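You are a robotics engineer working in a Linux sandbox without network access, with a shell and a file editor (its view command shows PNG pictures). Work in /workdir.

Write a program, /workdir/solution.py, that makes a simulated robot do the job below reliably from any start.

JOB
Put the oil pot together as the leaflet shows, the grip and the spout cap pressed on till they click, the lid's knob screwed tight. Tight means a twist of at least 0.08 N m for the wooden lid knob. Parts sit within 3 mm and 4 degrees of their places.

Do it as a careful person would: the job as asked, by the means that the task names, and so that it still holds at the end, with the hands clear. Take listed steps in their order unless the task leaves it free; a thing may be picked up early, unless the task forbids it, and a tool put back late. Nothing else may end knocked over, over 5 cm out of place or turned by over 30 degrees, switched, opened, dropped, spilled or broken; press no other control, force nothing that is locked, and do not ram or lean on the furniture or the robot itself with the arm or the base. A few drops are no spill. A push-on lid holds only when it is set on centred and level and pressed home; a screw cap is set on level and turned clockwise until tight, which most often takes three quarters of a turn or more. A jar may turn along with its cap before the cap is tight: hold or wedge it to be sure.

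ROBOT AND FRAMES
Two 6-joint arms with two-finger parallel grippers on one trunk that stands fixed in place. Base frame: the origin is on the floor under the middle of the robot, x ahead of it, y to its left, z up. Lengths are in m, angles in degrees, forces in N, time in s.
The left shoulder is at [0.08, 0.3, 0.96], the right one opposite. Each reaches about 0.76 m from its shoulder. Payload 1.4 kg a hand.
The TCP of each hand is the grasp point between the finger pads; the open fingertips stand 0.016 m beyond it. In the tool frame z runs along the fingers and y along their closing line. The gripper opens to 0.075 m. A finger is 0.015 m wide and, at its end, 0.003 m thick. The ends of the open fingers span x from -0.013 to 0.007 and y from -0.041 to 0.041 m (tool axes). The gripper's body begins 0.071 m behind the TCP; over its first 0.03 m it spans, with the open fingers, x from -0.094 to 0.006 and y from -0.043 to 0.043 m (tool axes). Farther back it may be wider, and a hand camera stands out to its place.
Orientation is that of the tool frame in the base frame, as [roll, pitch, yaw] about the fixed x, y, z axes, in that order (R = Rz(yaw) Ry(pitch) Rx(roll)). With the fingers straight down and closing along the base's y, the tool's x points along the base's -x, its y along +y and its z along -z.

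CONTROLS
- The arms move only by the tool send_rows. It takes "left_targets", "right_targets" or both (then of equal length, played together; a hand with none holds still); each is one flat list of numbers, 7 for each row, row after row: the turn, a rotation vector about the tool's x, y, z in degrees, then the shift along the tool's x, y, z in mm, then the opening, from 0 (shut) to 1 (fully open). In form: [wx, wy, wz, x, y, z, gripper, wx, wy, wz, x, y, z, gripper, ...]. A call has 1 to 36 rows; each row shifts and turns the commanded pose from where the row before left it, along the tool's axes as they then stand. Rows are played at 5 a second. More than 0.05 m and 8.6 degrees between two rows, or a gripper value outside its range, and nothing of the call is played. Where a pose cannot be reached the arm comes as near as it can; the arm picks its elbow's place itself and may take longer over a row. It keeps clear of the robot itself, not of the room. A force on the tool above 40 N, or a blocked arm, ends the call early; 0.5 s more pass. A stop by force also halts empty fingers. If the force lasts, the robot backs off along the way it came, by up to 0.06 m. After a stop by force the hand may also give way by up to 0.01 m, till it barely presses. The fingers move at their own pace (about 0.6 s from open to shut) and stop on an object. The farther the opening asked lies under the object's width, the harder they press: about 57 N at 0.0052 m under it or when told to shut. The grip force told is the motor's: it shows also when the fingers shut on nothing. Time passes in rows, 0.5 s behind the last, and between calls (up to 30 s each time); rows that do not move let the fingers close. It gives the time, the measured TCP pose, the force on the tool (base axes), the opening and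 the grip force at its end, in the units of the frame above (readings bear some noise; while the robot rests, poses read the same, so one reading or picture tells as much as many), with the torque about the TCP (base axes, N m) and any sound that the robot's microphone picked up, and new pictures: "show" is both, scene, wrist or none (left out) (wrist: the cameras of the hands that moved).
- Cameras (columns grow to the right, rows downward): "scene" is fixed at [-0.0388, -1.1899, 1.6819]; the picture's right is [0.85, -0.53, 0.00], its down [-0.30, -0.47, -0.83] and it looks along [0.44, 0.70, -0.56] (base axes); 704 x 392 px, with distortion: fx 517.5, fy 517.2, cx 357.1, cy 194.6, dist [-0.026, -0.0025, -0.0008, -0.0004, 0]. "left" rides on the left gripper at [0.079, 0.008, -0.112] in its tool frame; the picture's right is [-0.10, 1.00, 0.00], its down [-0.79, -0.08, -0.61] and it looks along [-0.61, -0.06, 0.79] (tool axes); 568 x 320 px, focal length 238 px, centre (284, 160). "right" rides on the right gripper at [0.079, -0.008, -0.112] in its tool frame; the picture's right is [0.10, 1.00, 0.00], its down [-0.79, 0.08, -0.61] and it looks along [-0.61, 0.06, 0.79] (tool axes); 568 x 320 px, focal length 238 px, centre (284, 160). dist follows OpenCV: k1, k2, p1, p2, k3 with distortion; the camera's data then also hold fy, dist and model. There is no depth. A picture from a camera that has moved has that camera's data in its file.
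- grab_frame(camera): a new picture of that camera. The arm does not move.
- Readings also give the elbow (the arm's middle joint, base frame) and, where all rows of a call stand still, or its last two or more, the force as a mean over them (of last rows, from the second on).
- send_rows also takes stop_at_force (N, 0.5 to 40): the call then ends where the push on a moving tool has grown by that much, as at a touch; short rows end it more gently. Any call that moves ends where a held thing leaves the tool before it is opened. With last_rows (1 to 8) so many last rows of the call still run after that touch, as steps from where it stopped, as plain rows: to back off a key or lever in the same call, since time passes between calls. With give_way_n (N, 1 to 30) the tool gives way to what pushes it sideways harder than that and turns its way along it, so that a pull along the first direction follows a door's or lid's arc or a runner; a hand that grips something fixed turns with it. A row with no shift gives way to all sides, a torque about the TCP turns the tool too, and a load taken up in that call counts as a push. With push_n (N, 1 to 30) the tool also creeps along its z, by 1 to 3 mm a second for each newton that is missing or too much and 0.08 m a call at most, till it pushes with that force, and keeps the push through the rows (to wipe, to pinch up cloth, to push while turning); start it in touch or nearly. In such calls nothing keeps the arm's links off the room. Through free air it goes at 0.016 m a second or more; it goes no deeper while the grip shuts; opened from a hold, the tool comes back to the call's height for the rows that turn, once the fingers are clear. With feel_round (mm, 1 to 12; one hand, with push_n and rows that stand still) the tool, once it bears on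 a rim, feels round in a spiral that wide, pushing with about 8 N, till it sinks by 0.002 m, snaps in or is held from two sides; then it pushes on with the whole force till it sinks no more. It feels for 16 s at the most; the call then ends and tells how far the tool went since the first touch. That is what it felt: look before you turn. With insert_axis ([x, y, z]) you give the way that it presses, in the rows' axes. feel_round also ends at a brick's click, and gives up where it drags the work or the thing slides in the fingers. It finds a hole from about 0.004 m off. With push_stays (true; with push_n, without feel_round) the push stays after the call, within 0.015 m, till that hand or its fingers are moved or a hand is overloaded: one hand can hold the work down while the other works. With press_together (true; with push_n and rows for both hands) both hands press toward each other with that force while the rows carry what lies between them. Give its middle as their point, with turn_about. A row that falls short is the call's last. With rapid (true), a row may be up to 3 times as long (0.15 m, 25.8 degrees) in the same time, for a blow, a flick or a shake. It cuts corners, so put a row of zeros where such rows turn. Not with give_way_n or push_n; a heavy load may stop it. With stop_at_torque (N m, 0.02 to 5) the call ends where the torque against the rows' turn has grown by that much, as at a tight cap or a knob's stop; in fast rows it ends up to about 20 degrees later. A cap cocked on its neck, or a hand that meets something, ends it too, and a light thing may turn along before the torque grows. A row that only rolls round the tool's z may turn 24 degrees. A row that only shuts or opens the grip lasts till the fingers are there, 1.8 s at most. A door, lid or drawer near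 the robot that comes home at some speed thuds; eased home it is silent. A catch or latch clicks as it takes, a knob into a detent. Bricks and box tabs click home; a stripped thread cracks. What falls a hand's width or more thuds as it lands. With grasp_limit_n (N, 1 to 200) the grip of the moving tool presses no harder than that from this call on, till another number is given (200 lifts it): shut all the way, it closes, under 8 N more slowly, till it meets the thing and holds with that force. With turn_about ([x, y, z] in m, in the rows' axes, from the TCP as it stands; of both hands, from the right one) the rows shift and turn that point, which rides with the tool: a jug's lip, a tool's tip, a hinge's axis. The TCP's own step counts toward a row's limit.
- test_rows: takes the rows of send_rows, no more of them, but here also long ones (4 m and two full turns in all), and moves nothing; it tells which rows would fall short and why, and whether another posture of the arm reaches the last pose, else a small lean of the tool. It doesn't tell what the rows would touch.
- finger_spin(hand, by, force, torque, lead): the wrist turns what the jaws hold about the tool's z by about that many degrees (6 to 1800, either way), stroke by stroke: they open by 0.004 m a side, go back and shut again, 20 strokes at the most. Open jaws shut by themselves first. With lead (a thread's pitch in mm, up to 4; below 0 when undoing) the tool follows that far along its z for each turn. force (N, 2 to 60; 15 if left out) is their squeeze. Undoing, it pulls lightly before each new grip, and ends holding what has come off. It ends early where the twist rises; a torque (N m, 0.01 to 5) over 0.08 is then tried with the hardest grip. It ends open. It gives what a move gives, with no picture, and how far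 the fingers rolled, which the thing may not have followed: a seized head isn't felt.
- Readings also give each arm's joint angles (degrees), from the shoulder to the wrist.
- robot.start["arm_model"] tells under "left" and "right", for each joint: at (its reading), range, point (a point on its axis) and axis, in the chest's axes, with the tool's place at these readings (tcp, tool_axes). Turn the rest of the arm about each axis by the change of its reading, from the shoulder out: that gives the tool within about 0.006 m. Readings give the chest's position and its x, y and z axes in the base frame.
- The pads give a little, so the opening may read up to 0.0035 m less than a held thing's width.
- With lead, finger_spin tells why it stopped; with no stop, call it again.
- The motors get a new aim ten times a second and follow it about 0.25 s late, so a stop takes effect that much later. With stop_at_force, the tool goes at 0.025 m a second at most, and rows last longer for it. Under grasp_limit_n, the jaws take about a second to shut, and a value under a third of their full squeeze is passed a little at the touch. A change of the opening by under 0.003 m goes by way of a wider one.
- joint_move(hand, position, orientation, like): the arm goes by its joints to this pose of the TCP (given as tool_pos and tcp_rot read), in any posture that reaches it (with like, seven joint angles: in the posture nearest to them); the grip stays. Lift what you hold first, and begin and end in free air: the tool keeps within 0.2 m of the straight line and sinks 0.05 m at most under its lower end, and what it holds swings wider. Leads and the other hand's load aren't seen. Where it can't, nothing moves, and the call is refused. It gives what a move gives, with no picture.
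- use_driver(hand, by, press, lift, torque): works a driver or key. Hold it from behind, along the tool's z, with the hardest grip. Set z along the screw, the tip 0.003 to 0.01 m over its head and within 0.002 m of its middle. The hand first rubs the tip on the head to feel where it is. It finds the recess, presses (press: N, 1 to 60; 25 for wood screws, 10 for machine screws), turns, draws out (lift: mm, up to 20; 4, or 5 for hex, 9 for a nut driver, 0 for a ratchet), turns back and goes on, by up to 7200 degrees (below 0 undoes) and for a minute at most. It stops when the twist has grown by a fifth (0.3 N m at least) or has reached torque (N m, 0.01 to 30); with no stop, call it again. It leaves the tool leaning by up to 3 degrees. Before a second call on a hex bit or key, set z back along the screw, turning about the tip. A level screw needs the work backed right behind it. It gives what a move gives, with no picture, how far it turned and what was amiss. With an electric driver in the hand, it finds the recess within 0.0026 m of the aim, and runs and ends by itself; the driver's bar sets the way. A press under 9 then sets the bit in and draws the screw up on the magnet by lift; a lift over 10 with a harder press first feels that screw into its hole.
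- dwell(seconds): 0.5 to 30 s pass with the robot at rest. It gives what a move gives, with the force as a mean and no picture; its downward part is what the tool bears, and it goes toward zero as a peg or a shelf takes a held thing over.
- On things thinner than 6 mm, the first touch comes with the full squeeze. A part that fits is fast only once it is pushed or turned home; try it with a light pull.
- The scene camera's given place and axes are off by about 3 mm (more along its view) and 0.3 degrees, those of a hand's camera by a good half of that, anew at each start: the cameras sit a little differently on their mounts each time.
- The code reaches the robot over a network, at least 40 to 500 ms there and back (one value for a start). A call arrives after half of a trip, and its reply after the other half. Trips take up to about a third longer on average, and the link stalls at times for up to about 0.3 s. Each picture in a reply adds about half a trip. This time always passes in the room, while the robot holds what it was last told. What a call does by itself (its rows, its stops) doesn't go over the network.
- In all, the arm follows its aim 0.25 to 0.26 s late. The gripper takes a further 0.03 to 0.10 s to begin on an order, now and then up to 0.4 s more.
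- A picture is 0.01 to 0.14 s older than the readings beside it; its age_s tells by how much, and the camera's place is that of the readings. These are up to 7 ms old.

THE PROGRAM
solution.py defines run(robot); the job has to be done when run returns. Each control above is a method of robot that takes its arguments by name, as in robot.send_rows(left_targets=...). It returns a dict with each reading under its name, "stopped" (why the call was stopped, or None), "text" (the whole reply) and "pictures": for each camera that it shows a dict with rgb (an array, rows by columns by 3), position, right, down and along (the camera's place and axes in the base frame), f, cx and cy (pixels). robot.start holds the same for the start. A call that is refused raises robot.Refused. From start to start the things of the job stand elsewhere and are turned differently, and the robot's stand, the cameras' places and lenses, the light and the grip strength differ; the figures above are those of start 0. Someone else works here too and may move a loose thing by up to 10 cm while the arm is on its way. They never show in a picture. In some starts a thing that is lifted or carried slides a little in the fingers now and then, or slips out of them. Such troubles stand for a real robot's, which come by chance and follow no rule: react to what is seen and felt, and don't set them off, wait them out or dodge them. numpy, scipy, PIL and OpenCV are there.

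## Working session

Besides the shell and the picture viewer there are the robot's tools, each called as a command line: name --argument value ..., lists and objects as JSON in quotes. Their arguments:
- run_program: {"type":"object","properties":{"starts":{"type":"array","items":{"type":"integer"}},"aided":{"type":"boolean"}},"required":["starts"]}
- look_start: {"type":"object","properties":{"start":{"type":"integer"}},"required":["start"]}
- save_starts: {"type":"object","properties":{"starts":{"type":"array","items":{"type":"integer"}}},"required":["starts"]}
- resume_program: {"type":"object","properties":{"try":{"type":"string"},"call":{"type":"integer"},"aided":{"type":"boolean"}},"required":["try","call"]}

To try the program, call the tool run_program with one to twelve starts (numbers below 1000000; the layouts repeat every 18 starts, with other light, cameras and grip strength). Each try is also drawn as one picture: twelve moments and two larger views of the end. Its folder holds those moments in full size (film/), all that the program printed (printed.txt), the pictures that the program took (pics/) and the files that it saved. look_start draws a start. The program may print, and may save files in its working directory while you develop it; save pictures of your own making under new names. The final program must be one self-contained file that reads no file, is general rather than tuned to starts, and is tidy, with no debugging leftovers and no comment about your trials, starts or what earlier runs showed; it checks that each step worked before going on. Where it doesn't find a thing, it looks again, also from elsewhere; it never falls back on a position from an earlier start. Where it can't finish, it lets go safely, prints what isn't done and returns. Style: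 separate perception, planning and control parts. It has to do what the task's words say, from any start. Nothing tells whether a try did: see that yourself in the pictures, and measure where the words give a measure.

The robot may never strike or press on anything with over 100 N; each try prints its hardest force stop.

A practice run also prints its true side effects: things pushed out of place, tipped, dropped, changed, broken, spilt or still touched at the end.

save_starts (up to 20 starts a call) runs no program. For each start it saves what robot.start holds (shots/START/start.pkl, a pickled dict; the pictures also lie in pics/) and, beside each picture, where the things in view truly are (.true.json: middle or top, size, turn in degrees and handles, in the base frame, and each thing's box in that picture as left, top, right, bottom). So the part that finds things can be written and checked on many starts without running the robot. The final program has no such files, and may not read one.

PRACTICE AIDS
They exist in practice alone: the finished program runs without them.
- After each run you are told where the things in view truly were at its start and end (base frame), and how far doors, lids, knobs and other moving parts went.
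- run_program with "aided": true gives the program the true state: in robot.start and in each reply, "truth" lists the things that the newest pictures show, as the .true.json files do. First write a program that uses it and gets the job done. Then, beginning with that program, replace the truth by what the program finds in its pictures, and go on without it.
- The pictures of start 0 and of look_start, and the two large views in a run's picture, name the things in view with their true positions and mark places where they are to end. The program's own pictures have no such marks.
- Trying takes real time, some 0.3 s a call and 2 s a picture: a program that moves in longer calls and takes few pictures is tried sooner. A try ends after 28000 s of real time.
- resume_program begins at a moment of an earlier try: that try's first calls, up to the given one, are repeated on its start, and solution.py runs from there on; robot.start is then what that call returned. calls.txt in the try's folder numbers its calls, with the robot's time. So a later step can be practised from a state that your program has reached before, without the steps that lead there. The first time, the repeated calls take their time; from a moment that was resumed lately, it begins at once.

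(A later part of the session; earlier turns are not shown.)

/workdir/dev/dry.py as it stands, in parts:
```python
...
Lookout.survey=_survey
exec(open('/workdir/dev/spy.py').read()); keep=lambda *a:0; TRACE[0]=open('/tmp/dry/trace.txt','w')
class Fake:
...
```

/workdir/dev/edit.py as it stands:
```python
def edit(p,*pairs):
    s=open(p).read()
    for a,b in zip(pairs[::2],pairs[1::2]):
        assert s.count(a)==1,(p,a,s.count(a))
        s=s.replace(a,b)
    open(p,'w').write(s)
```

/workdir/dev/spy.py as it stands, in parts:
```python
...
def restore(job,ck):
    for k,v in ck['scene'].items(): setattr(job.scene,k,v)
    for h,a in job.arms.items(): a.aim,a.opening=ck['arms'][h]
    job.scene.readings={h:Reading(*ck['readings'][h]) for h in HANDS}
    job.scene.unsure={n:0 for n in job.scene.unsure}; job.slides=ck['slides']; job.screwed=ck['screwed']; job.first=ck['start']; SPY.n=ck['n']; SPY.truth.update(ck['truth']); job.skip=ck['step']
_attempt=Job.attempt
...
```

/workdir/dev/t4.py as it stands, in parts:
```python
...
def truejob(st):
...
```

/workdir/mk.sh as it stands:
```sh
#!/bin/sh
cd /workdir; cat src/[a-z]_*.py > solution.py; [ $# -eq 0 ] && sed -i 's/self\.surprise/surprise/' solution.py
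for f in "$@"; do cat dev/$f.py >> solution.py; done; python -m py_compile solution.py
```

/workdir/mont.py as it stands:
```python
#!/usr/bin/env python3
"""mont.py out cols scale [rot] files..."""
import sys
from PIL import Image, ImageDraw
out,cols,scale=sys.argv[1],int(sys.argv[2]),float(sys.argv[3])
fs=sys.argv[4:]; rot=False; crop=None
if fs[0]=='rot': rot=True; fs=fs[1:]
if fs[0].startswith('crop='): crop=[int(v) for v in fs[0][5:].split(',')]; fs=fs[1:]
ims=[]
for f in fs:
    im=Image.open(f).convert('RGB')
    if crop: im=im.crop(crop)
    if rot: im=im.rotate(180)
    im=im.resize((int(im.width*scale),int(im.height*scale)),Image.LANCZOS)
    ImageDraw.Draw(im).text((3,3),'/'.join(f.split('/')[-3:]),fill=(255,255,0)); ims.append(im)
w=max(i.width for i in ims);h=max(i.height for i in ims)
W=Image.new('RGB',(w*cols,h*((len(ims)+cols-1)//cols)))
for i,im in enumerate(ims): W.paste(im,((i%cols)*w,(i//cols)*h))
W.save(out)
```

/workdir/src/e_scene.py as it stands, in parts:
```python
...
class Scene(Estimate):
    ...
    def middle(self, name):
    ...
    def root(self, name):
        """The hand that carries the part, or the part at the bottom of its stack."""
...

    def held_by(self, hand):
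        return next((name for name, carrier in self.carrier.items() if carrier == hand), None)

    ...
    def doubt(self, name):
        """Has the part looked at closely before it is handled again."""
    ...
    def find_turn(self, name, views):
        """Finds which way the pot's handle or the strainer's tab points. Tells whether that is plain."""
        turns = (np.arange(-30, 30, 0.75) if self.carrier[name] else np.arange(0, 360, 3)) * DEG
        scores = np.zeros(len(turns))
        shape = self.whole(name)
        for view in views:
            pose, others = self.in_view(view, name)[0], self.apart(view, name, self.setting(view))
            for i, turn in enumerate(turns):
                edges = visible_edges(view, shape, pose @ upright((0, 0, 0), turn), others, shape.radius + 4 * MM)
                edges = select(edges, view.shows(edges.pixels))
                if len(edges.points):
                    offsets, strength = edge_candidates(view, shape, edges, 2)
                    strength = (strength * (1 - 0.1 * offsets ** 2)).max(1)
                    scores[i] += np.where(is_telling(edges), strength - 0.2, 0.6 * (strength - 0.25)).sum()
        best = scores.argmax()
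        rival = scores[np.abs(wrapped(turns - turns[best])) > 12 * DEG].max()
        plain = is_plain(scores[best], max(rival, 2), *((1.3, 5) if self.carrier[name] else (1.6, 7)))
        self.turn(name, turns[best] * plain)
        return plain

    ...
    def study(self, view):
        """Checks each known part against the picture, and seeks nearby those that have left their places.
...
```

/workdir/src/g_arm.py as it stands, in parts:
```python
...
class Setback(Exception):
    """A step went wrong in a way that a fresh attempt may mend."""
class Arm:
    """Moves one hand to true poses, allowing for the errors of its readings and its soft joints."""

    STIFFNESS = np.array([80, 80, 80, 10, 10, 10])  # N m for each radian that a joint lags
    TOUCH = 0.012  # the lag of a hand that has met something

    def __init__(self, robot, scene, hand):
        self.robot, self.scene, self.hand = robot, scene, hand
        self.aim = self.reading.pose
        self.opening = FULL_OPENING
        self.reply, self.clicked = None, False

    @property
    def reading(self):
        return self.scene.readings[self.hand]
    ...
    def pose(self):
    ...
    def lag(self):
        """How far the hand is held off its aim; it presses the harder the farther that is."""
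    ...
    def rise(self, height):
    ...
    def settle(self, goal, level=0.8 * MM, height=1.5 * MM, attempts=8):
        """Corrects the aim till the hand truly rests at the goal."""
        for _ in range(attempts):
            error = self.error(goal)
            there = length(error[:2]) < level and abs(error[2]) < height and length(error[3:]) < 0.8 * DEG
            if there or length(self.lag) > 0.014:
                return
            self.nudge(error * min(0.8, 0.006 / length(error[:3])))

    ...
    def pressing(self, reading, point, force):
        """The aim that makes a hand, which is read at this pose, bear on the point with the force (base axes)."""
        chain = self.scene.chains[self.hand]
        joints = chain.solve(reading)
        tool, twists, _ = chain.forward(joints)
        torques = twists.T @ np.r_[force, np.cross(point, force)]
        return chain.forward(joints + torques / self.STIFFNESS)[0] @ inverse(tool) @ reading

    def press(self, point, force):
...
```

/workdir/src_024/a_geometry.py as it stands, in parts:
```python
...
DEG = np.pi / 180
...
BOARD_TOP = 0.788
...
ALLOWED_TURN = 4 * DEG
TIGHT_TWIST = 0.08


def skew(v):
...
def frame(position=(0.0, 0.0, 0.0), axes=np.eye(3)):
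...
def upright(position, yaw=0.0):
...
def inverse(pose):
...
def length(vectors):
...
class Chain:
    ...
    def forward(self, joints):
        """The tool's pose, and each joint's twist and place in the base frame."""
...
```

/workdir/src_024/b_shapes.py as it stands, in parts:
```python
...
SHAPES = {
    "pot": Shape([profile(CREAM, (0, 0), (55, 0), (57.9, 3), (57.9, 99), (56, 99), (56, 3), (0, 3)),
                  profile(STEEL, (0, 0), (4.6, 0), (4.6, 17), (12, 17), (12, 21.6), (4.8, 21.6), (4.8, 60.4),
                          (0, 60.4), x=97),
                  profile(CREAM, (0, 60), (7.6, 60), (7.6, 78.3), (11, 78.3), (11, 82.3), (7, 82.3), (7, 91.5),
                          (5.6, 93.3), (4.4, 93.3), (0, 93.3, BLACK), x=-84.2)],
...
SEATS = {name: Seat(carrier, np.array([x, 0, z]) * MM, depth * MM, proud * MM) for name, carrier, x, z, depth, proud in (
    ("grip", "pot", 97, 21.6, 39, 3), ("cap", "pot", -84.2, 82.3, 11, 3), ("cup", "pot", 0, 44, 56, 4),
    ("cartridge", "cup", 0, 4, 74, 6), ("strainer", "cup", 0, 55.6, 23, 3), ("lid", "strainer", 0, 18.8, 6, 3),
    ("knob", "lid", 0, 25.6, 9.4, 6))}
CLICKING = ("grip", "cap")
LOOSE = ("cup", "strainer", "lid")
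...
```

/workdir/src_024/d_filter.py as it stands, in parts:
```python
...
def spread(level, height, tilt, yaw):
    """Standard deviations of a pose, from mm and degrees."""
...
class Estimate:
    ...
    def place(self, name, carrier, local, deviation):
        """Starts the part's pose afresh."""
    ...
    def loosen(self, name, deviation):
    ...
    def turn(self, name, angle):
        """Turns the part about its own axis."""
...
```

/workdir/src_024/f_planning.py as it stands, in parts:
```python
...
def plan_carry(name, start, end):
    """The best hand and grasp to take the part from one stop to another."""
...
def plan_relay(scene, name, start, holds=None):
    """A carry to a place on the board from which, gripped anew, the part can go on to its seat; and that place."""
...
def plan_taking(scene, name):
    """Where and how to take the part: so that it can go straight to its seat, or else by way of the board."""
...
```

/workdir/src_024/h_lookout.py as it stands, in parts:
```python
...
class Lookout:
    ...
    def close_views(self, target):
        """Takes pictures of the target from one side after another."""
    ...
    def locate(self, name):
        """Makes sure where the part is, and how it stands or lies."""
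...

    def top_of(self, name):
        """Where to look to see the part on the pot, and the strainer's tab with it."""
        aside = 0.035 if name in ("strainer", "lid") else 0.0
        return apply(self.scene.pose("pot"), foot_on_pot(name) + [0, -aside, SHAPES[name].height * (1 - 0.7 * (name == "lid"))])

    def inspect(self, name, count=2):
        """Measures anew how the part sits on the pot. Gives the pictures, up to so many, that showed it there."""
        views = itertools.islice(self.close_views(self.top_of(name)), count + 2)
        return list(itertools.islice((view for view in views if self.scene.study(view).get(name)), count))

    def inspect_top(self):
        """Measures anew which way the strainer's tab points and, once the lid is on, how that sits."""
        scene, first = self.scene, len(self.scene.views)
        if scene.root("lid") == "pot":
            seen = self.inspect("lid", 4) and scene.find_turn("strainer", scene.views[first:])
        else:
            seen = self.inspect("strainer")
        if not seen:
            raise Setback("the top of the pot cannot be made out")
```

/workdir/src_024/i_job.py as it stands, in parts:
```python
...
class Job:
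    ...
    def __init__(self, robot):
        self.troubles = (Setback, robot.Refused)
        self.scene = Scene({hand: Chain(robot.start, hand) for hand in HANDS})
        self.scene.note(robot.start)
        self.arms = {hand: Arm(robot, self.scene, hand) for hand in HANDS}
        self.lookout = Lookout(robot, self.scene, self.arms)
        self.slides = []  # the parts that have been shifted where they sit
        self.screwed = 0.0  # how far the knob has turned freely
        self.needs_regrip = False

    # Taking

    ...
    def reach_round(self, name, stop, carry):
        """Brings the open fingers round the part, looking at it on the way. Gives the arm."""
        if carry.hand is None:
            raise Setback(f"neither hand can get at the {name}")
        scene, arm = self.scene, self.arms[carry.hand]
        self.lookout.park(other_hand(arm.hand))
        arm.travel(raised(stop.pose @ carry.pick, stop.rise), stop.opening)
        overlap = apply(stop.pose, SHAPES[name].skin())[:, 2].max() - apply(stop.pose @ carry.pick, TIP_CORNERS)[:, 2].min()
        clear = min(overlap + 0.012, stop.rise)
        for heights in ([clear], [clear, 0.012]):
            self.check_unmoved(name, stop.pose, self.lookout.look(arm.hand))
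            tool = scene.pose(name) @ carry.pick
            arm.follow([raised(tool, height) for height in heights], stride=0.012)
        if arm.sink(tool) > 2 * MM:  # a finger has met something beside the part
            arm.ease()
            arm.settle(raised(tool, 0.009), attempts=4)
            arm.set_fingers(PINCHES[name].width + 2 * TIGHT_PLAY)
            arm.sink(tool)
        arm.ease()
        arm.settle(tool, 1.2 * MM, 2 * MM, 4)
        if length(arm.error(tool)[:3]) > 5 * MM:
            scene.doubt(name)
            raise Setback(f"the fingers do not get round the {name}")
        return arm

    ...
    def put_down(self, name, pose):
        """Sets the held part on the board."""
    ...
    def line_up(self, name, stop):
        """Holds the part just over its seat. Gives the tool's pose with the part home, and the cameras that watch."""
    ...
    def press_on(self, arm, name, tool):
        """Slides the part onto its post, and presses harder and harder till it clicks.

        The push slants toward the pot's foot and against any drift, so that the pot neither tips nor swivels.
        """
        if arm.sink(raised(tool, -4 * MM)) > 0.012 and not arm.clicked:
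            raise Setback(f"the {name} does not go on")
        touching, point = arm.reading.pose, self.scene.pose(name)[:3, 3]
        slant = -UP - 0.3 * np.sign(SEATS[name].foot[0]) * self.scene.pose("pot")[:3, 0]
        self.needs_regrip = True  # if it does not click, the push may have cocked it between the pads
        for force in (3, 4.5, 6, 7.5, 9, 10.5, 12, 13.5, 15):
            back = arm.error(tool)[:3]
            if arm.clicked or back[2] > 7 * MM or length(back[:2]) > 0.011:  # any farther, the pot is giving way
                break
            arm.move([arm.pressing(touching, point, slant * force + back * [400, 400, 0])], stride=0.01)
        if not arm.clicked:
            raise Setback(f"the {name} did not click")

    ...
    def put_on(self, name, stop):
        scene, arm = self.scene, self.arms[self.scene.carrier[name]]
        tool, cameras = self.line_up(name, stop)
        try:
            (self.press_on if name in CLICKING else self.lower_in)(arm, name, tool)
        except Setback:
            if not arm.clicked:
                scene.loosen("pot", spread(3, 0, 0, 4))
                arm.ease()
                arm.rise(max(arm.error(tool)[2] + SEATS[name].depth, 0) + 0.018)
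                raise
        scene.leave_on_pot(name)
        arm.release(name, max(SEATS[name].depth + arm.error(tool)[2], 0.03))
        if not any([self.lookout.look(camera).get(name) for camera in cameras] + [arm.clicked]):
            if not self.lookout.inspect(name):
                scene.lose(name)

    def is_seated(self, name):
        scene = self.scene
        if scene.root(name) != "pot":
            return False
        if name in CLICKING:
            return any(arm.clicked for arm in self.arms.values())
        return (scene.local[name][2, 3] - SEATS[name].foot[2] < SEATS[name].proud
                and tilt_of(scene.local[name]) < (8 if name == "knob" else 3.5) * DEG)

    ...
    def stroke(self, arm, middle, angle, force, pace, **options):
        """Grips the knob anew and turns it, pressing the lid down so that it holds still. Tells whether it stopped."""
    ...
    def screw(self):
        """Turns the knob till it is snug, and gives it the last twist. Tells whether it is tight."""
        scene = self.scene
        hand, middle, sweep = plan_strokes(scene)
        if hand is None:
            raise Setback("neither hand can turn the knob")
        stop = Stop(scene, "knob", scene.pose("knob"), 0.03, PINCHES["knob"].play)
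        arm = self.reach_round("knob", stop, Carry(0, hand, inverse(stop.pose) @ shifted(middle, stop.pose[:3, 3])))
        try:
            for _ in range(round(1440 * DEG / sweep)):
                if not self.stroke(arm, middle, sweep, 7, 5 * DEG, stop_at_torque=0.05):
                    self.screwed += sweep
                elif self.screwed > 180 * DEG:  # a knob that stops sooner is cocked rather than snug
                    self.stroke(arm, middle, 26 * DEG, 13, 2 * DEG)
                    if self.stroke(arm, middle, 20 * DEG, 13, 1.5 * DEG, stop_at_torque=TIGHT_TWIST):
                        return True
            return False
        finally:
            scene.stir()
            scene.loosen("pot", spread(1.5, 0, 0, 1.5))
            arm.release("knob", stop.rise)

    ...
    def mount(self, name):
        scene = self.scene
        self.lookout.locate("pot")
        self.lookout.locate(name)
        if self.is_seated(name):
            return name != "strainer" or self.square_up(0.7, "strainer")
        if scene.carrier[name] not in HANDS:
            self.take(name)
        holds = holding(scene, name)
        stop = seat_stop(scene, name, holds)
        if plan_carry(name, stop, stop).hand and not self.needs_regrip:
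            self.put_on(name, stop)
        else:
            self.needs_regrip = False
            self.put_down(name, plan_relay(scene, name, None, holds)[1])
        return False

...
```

View /workdir/runs/024_start206/film.png

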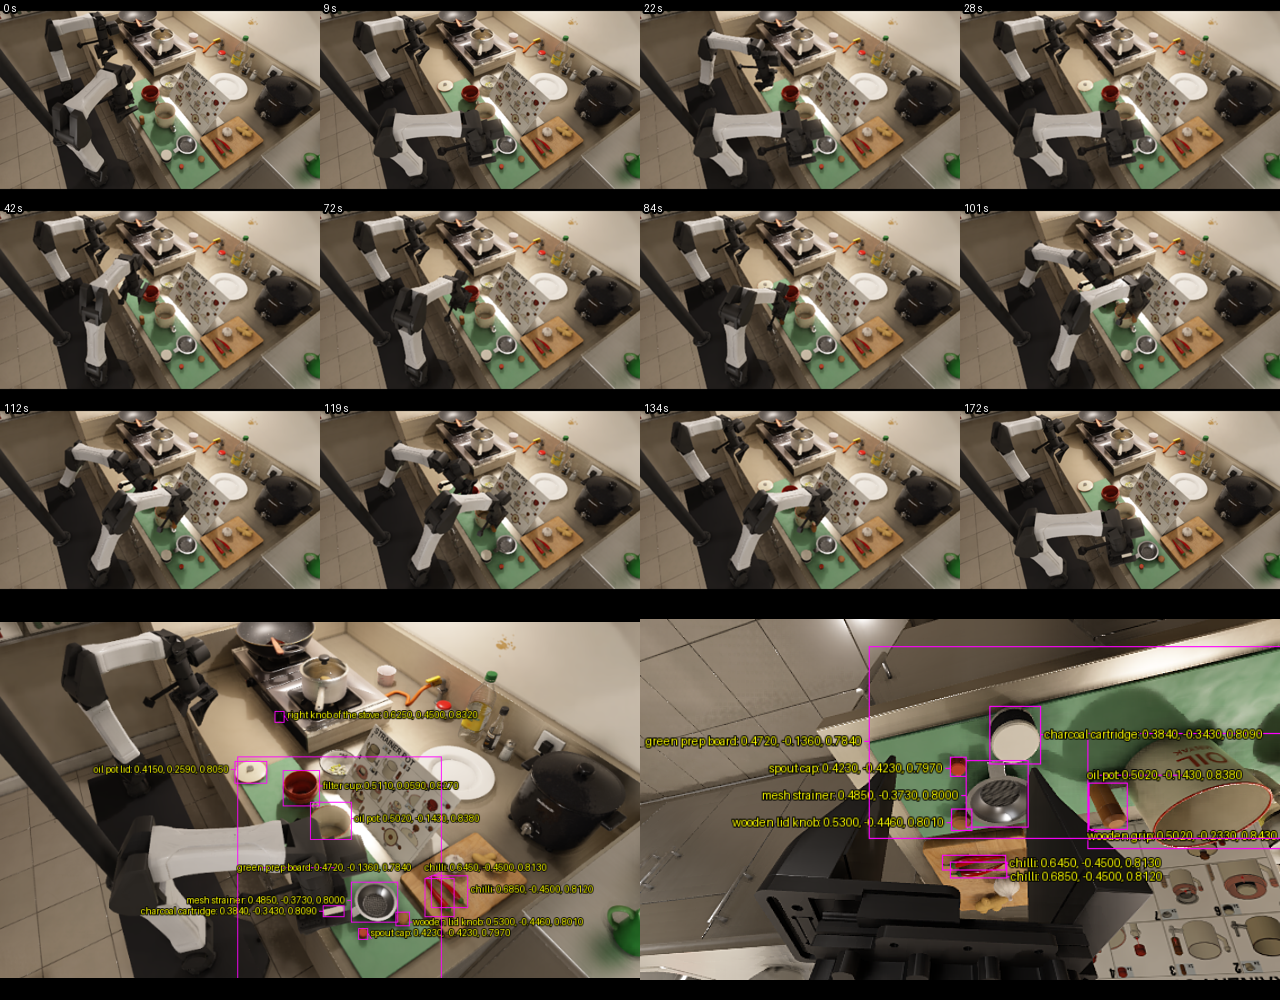

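```bash
cd /workdir && export OMP_NUM_THREADS=1; python - <<'EOF'
exec(open('/workdir/dev/t4.py').read().split("if __name__")[0])
job=truejob(8); E=job.scene
E.place('grip','pot',frame(SEATS['grip'].foot),spread(1,1,1,1))
E.place('strainer',None,upright((0.4985,-0.373,BOARD_TOP),-90*DEG),spread(1,1,1,1))
print(E.pose('cap')[:3,3], plan_taking(E,'cap')[1].hand); E.unsure['strainer']=0; print(plan_taking(E,'cap')[1].hand)
EOF
uniq -c runs/024_start210/printed.txt; ls runs/024_start210/pics | grep png | tail -12 | tr '\n' ' '
```

```text
[ 0.42 -0.42  0.79] right
right
      1 Done: find the parts.
      1 Done: put the grip on.
      1 Done: put the cap on.
      1 Done: put the cup on.
      1 Setback: the cartridge is not where it was.
     14 Setback: neither hand can get at the cartridge.
      1 Not done: put the cartridge on; put the strainer on; put the lid on; put the knob on; screw the knob tight; set the strainer and the lid straight.
171_right.png 173_right.png 175_right.png 178_right.png 180_right.png 188_right.png 191_right.png 193_left.png 196_right.png 197_left.png 213_right.png 214_left.png 
```

```bash
cd /workdir && export OMP_NUM_THREADS=1; python - <<'EOF'
exec(open('/workdir/dev/t4.py').read().split("if __name__")[0])
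job=truejob(8); E=job.scene
E.place('grip','pot',frame(SEATS['grip'].foot),spread(1,1,1,1)); E.unsure['strainer']=0
for d in (0.002,0.004,0.006):
    E.place('strainer',None,upright((0.4985-d,-0.373-d*.6,BOARD_TOP),-90*DEG),spread(1,1,1,1)); print(d,plan_taking(E,'cap')[1].hand)
EOF
wc -l runs/024_start210/calls.txt; cd runs/024_start210/pics; python /workdir/mont.py /workdir/pics/m.png 3 0.8 $(ls | grep png | tail -9); tail -30 ../calls.txt | awk '{printf "%s:%s ",$1,$2}'
```

```text
0.002 None
0.004 None
0.006 None
185 runs/024_start210/calls.txt
156:273.7 157:275.1 158:278.1 159:278.8 160:284.9 161:285.7 162:292.2 163:292.9 164:293.9 165:294.6 166:295.4 167:296.4 168:297.5 169:298.2 170:299.0 171:299.8 172:300.5 173:301.5 174:302.2 175:303.0 176:303.8 177:304.5 178:305.3 179:306.1 180:307.2 181:309.4 182:310.1 183:311.1 184:347.3 185:352.1 
```

View /workdir/pics/m.png

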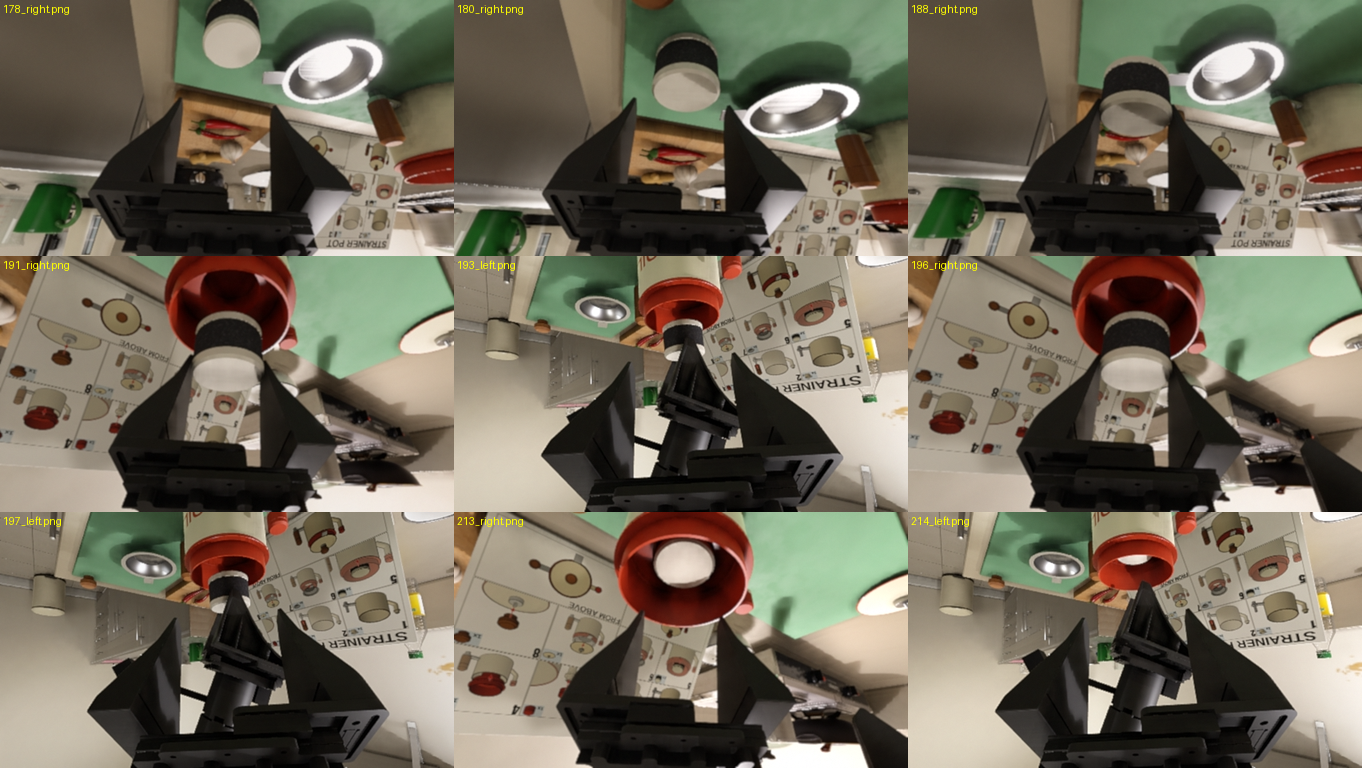

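```bash
cd /workdir && export OMP_NUM_THREADS=1; python - <<'EOF'
exec(open('/workdir/dev/edit.py').read())
edit('/workdir/src/g_arm.py',
'''    TOUCH = 0.012  # the lag of a hand that has met something
''','''    TOUCH = 0.012  # the lag of a hand that has met something
    MOST_LAG = 0.1  # with more, the robot takes the arm to be blocked
''',
'''            if there or length(self.lag) > 0.014:
''','''            if there or length(self.lag * [1, 1, 0.5 if self.lag[2] < 0 else 1]) > 0.014:  # a free hand sags too
''',
'''        torques = twists.T @ np.r_[force, np.cross(point, force)]
        return chain.forward(joints + torques / self.STIFFNESS)[0] @ inverse(tool) @ reading
''','''        lags = twists.T @ np.r_[force, np.cross(point, force)] / self.STIFFNESS
        lags *= min(1, self.MOST_LAG / length((chain.forward(joints + lags)[0] - tool)[:3, 3]))
        return chain.forward(joints + lags)[0] @ inverse(tool) @ reading
''')
edit('/workdir/src/h_lookout.py',
'''    def top_of(self, name):''','''    def locate_around(self, name):
        """Makes sure of the part and of what stands near it."""
        self.locate(name)
        for part in self.scene.neighbours(name):
            if part in self.scene.unsure:
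                with contextlib.suppress(Setback):
                    self.locate(part)

    def top_of(self, name):''',
'''        """Measures anew how the part sits on the pot. Gives the pictures, up to so many, that showed it there."""
        views = itertools.islice(self.close_views(self.top_of(name)), count + 2)
        return list(itertools.islice((view for view in views if self.scene.study(view).get(name)), count))
''','''        """Measures anew how the part sits on the pot. Gives the verdicts of up to so many pictures that showed it."""
        studies = map(self.scene.study, itertools.islice(self.close_views(self.top_of(name)), count + 2))
        return list(itertools.islice((verdicts for verdicts in studies if verdicts.get(name)), count))
''',
'''            seen = self.inspect("lid", 4) and scene.find_turn("strainer", scene.views[first:])
''','''            pot_seen = any(verdicts.get(name) for verdicts in self.inspect("lid", 4) for name in CLICKING)
            seen = pot_seen and scene.find_turn("strainer", scene.views[first:])
''',
'''        if not seen:
''','''        if not seen:
            scene.doubt("pot")
''')
edit('/workdir/src/e_scene.py',
'''    def held_by(self, hand):''','''    def neighbours(self, name):
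        """The parts that stand on the worktop near the part, itself included."""
        return [part for part in self.local
                if self.carrier[part] is None and length(self.middle(part) - self.middle(name)) < SHAPES[part].extent + 0.07]

    def held_by(self, hand):''',
'np.arange(-30, 30, 0.75)','np.arange(-60, 60, 0.75)',
'''        self.turn(name, turns[best] * plain)
''','''        if plain:
            self.turn(name, turns[best])
            self.loosen(name, spread(0, 0, 0, (turns[1] - turns[0]) / DEG))
''')
edit('/workdir/src/i_job.py',
'''        self.needs_regrip = False

    # Taking''','''        self.chances = 0  # how often the held part may yet fail to go on before it is gripped anew

    # Taking''',
'''        if carry.hand is None:
            raise Setback(f"neither hand can get at the {name}")
''','''        if carry.hand is None:
            for part in self.scene.neighbours(name):
                self.scene.doubt(part)
            raise Setback(f"neither hand can get at the {name}")
''',
'''        self.needs_regrip = False
        arm.rise(stop.rise)''','''        self.chances = 3
        arm.rise(stop.rise)''',
'''        self.needs_regrip = True  # if''','''        self.chances = 0  # if''',
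'''        tool, cameras = self.line_up(name, stop)
''','''        tool, cameras = self.line_up(name, stop)
        self.chances -= 1
''',
'''(8 if name == "knob" else 3.5) * DEG''','''(3.5 if name in LOOSE else 8) * DEG''',
'''        self.lookout.locate("pot")
        self.lookout.locate(name)
        if self.is_seated(name):
''','''        self.lookout.locate_around("pot")
        self.lookout.locate_around(name)
        if scene.root(name) == "pot" and not self.is_seated(name):
            scene.loosen(name, spread(2, 2, 2, 0))
            self.lookout.inspect(name, 3)
        if self.is_seated(name):
''',
'''        if plan_carry(name, stop, stop).hand and not self.needs_regrip:
            self.put_on(name, stop)
        else:
            self.needs_regrip = False
            self.put_down(name, plan_relay(scene, name, None, holds)[1])
''','''        if self.chances and plan_carry(name, stop, stop).hand:
            self.put_on(name, stop)
        else:
            self.chances = 1
            self.put_down(name, plan_relay(scene, name, None, holds)[1])
            scene.unsure.setdefault(name, len(scene.views) - 1)
''',
'''                if not self.stroke(arm, middle, sweep, 7, 5 * DEG, stop_at_torque=0.05):
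                    self.screwed += sweep
                elif self.screwed > 180 * DEG:  # a knob that stops sooner is cocked rather than snug
                    self.stroke(arm, middle, 26 * DEG, 13, 2 * DEG)
                    if self.stroke(arm, middle, 20 * DEG, 13, 1.5 * DEG, stop_at_torque=TIGHT_TWIST):
                        return True
''','''                if not self.stroke(arm, middle, sweep, 7, 5 * DEG, stop_at_torque=SNUG_TWIST):
                    self.screwed += sweep
                elif (self.screwed > 180 * DEG  # a knob that stops sooner is cocked rather than snug
                      and self.stroke(arm, middle, 40 * DEG, 7, 2.5 * DEG, stop_at_torque=SNUG_TWIST)):
                    self.stroke(arm, middle, 26 * DEG, 11, 2 * DEG)
                    if self.stroke(arm, middle, 20 * DEG, 11, 1.5 * DEG, stop_at_torque=TIGHT_TWIST):
                        return True
''')
edit('/workdir/src/a_geometry.py','TIGHT_TWIST = 0.08\n','TIGHT_TWIST = 0.08\nSNUG_TWIST = 0.05\n')
edit('/workdir/dev/spy.py',"job.screwed=ck['screwed'];","job.screwed=ck['screwed']; job.chances=3;")
EOF
cat dev/dry.py | head -40; python dev/dry.py 0 28 2>&1 | tail -12 | cut -c1-150
```

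```text
# dry run with a perfect kinematic robot and no pictures
exec(open('/workdir/dev/t4.py').read().split("if __name__")[0])
os.makedirs('/tmp/dry',exist_ok=True); os.chdir('/tmp/dry')
class V:
    def __init__(s,c): s.camera=c
View=V
def _add(self,camera,picture): self.views.append(V(camera)); return self.views[-1]
def _study(self,view):
    for n in self.local: self.doubts[n]=0
    return {n:True for n in self.local if self.is_tracked(n)}
Scene.add_view=_add; Scene.study=_study
Scene.find_turn=lambda self,n,v:is_plain(10,1,1,1); Scene.find_lie=lambda self,n,v:True; Scene.recent_views=lambda self,n:[]
def _survey(self):
    for h,a in self.arms.items(): a.follow([rest_pose(self.scene.chains[h])])
    return True
Lookout.survey=_survey
exec(open('/workdir/dev/spy.py').read()); keep=lambda *a:0; TRACE[0]=open('/tmp/dry/trace.txt','w')
class Fake:
    class Refused(Exception): pass
    def __init__(s,S): s.start=S; s.r={k:v for k,v in S.items() if k!='pictures'}; s.P={h:read_hand(S,h).pose for h in HANDS}; s.C={h:Chain(S,h) for h in HANDS}; s.tw=0; s.pics=0
    def grab_frame(s,camera): return dict(s.r,pictures={camera:0})
    def send_rows(s,**k):
        r=s.r=dict(s.r,text='',stopped=None,pictures={h:0 for h in HANDS}); s.pics+='show' in k
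        for h in HANDS:
            if h+'_targets' not in k: continue
            for row in np.reshape(k[h+'_targets'],(-1,7)):
                assert length(row[:3])<8.6 and length(row[3:6])<50 and 0<=row[6]<=1,row
                s.P[h]=s.P[h]@step_to_pose(np.r_[row[3:6]*MM,row[:3]*DEG]); r['time_s']+=.2
            r['time_s']+=.7; P=s.P[h]; sc=SPY.job.scene
            r[h+'_tool_pos']=P[:3,3].copy(); r[h+'_tcp_rot']=Rotation.from_matrix(P[:3,:3]).as_euler('xyz',degrees=True)
            r[h+'_joint angles']=np.insert(s.C[h].solve(P)/DEG,2,0); r[h+'_gripper_width']=row[6]*.075 or WIDTH[0]
        if any(f.name=='press_on' for f in traceback.extract_stack()) and not any(f.name=='sink' for f in traceback.extract_stack()): r['text']='heard: snap'
        if 'stop_at_torque' in k:
            s.tw+=1
            if s.tw>9: r['stopped']='torque'; sc.turn('strainer',-2*DEG); sc.local['lid'][0,3]+=.004
        return r
WIDTH=[0]; wrap(Arm,'pinch',None,lambda self,n:WIDTH.__setitem__(0,PINCHES[n].width))
for st in sys.argv[1:]:
    t=truejob(int(st)); S=pickle.load(open(f'/workdir/shots/{st}/start.pkl','rb')); SPY.robot=Fake(S); SPY.n=0
    job=SPY.job=Job(SPY); job.first=S; job.skip=0; job.step=-1; job.scene.board=t.scene.board
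Done: find the parts.
Done: put the grip on.
Done: put the cap on.
Done: put the cup on.
Done: put the cartridge on.
Done: put the strainer on.
Done: put the lid on.
Done: put the knob on.
Done: screw the knob tight.
Done: set the strainer and the lid straight.
The oil pot is put together.
28 calls 383 pics 95 time 694.9000000000171
```

```bash
cd /workdir && ./mk.sh spy && rm -rf src_027 && cp -r src src_027
```

```text
(no output)
```

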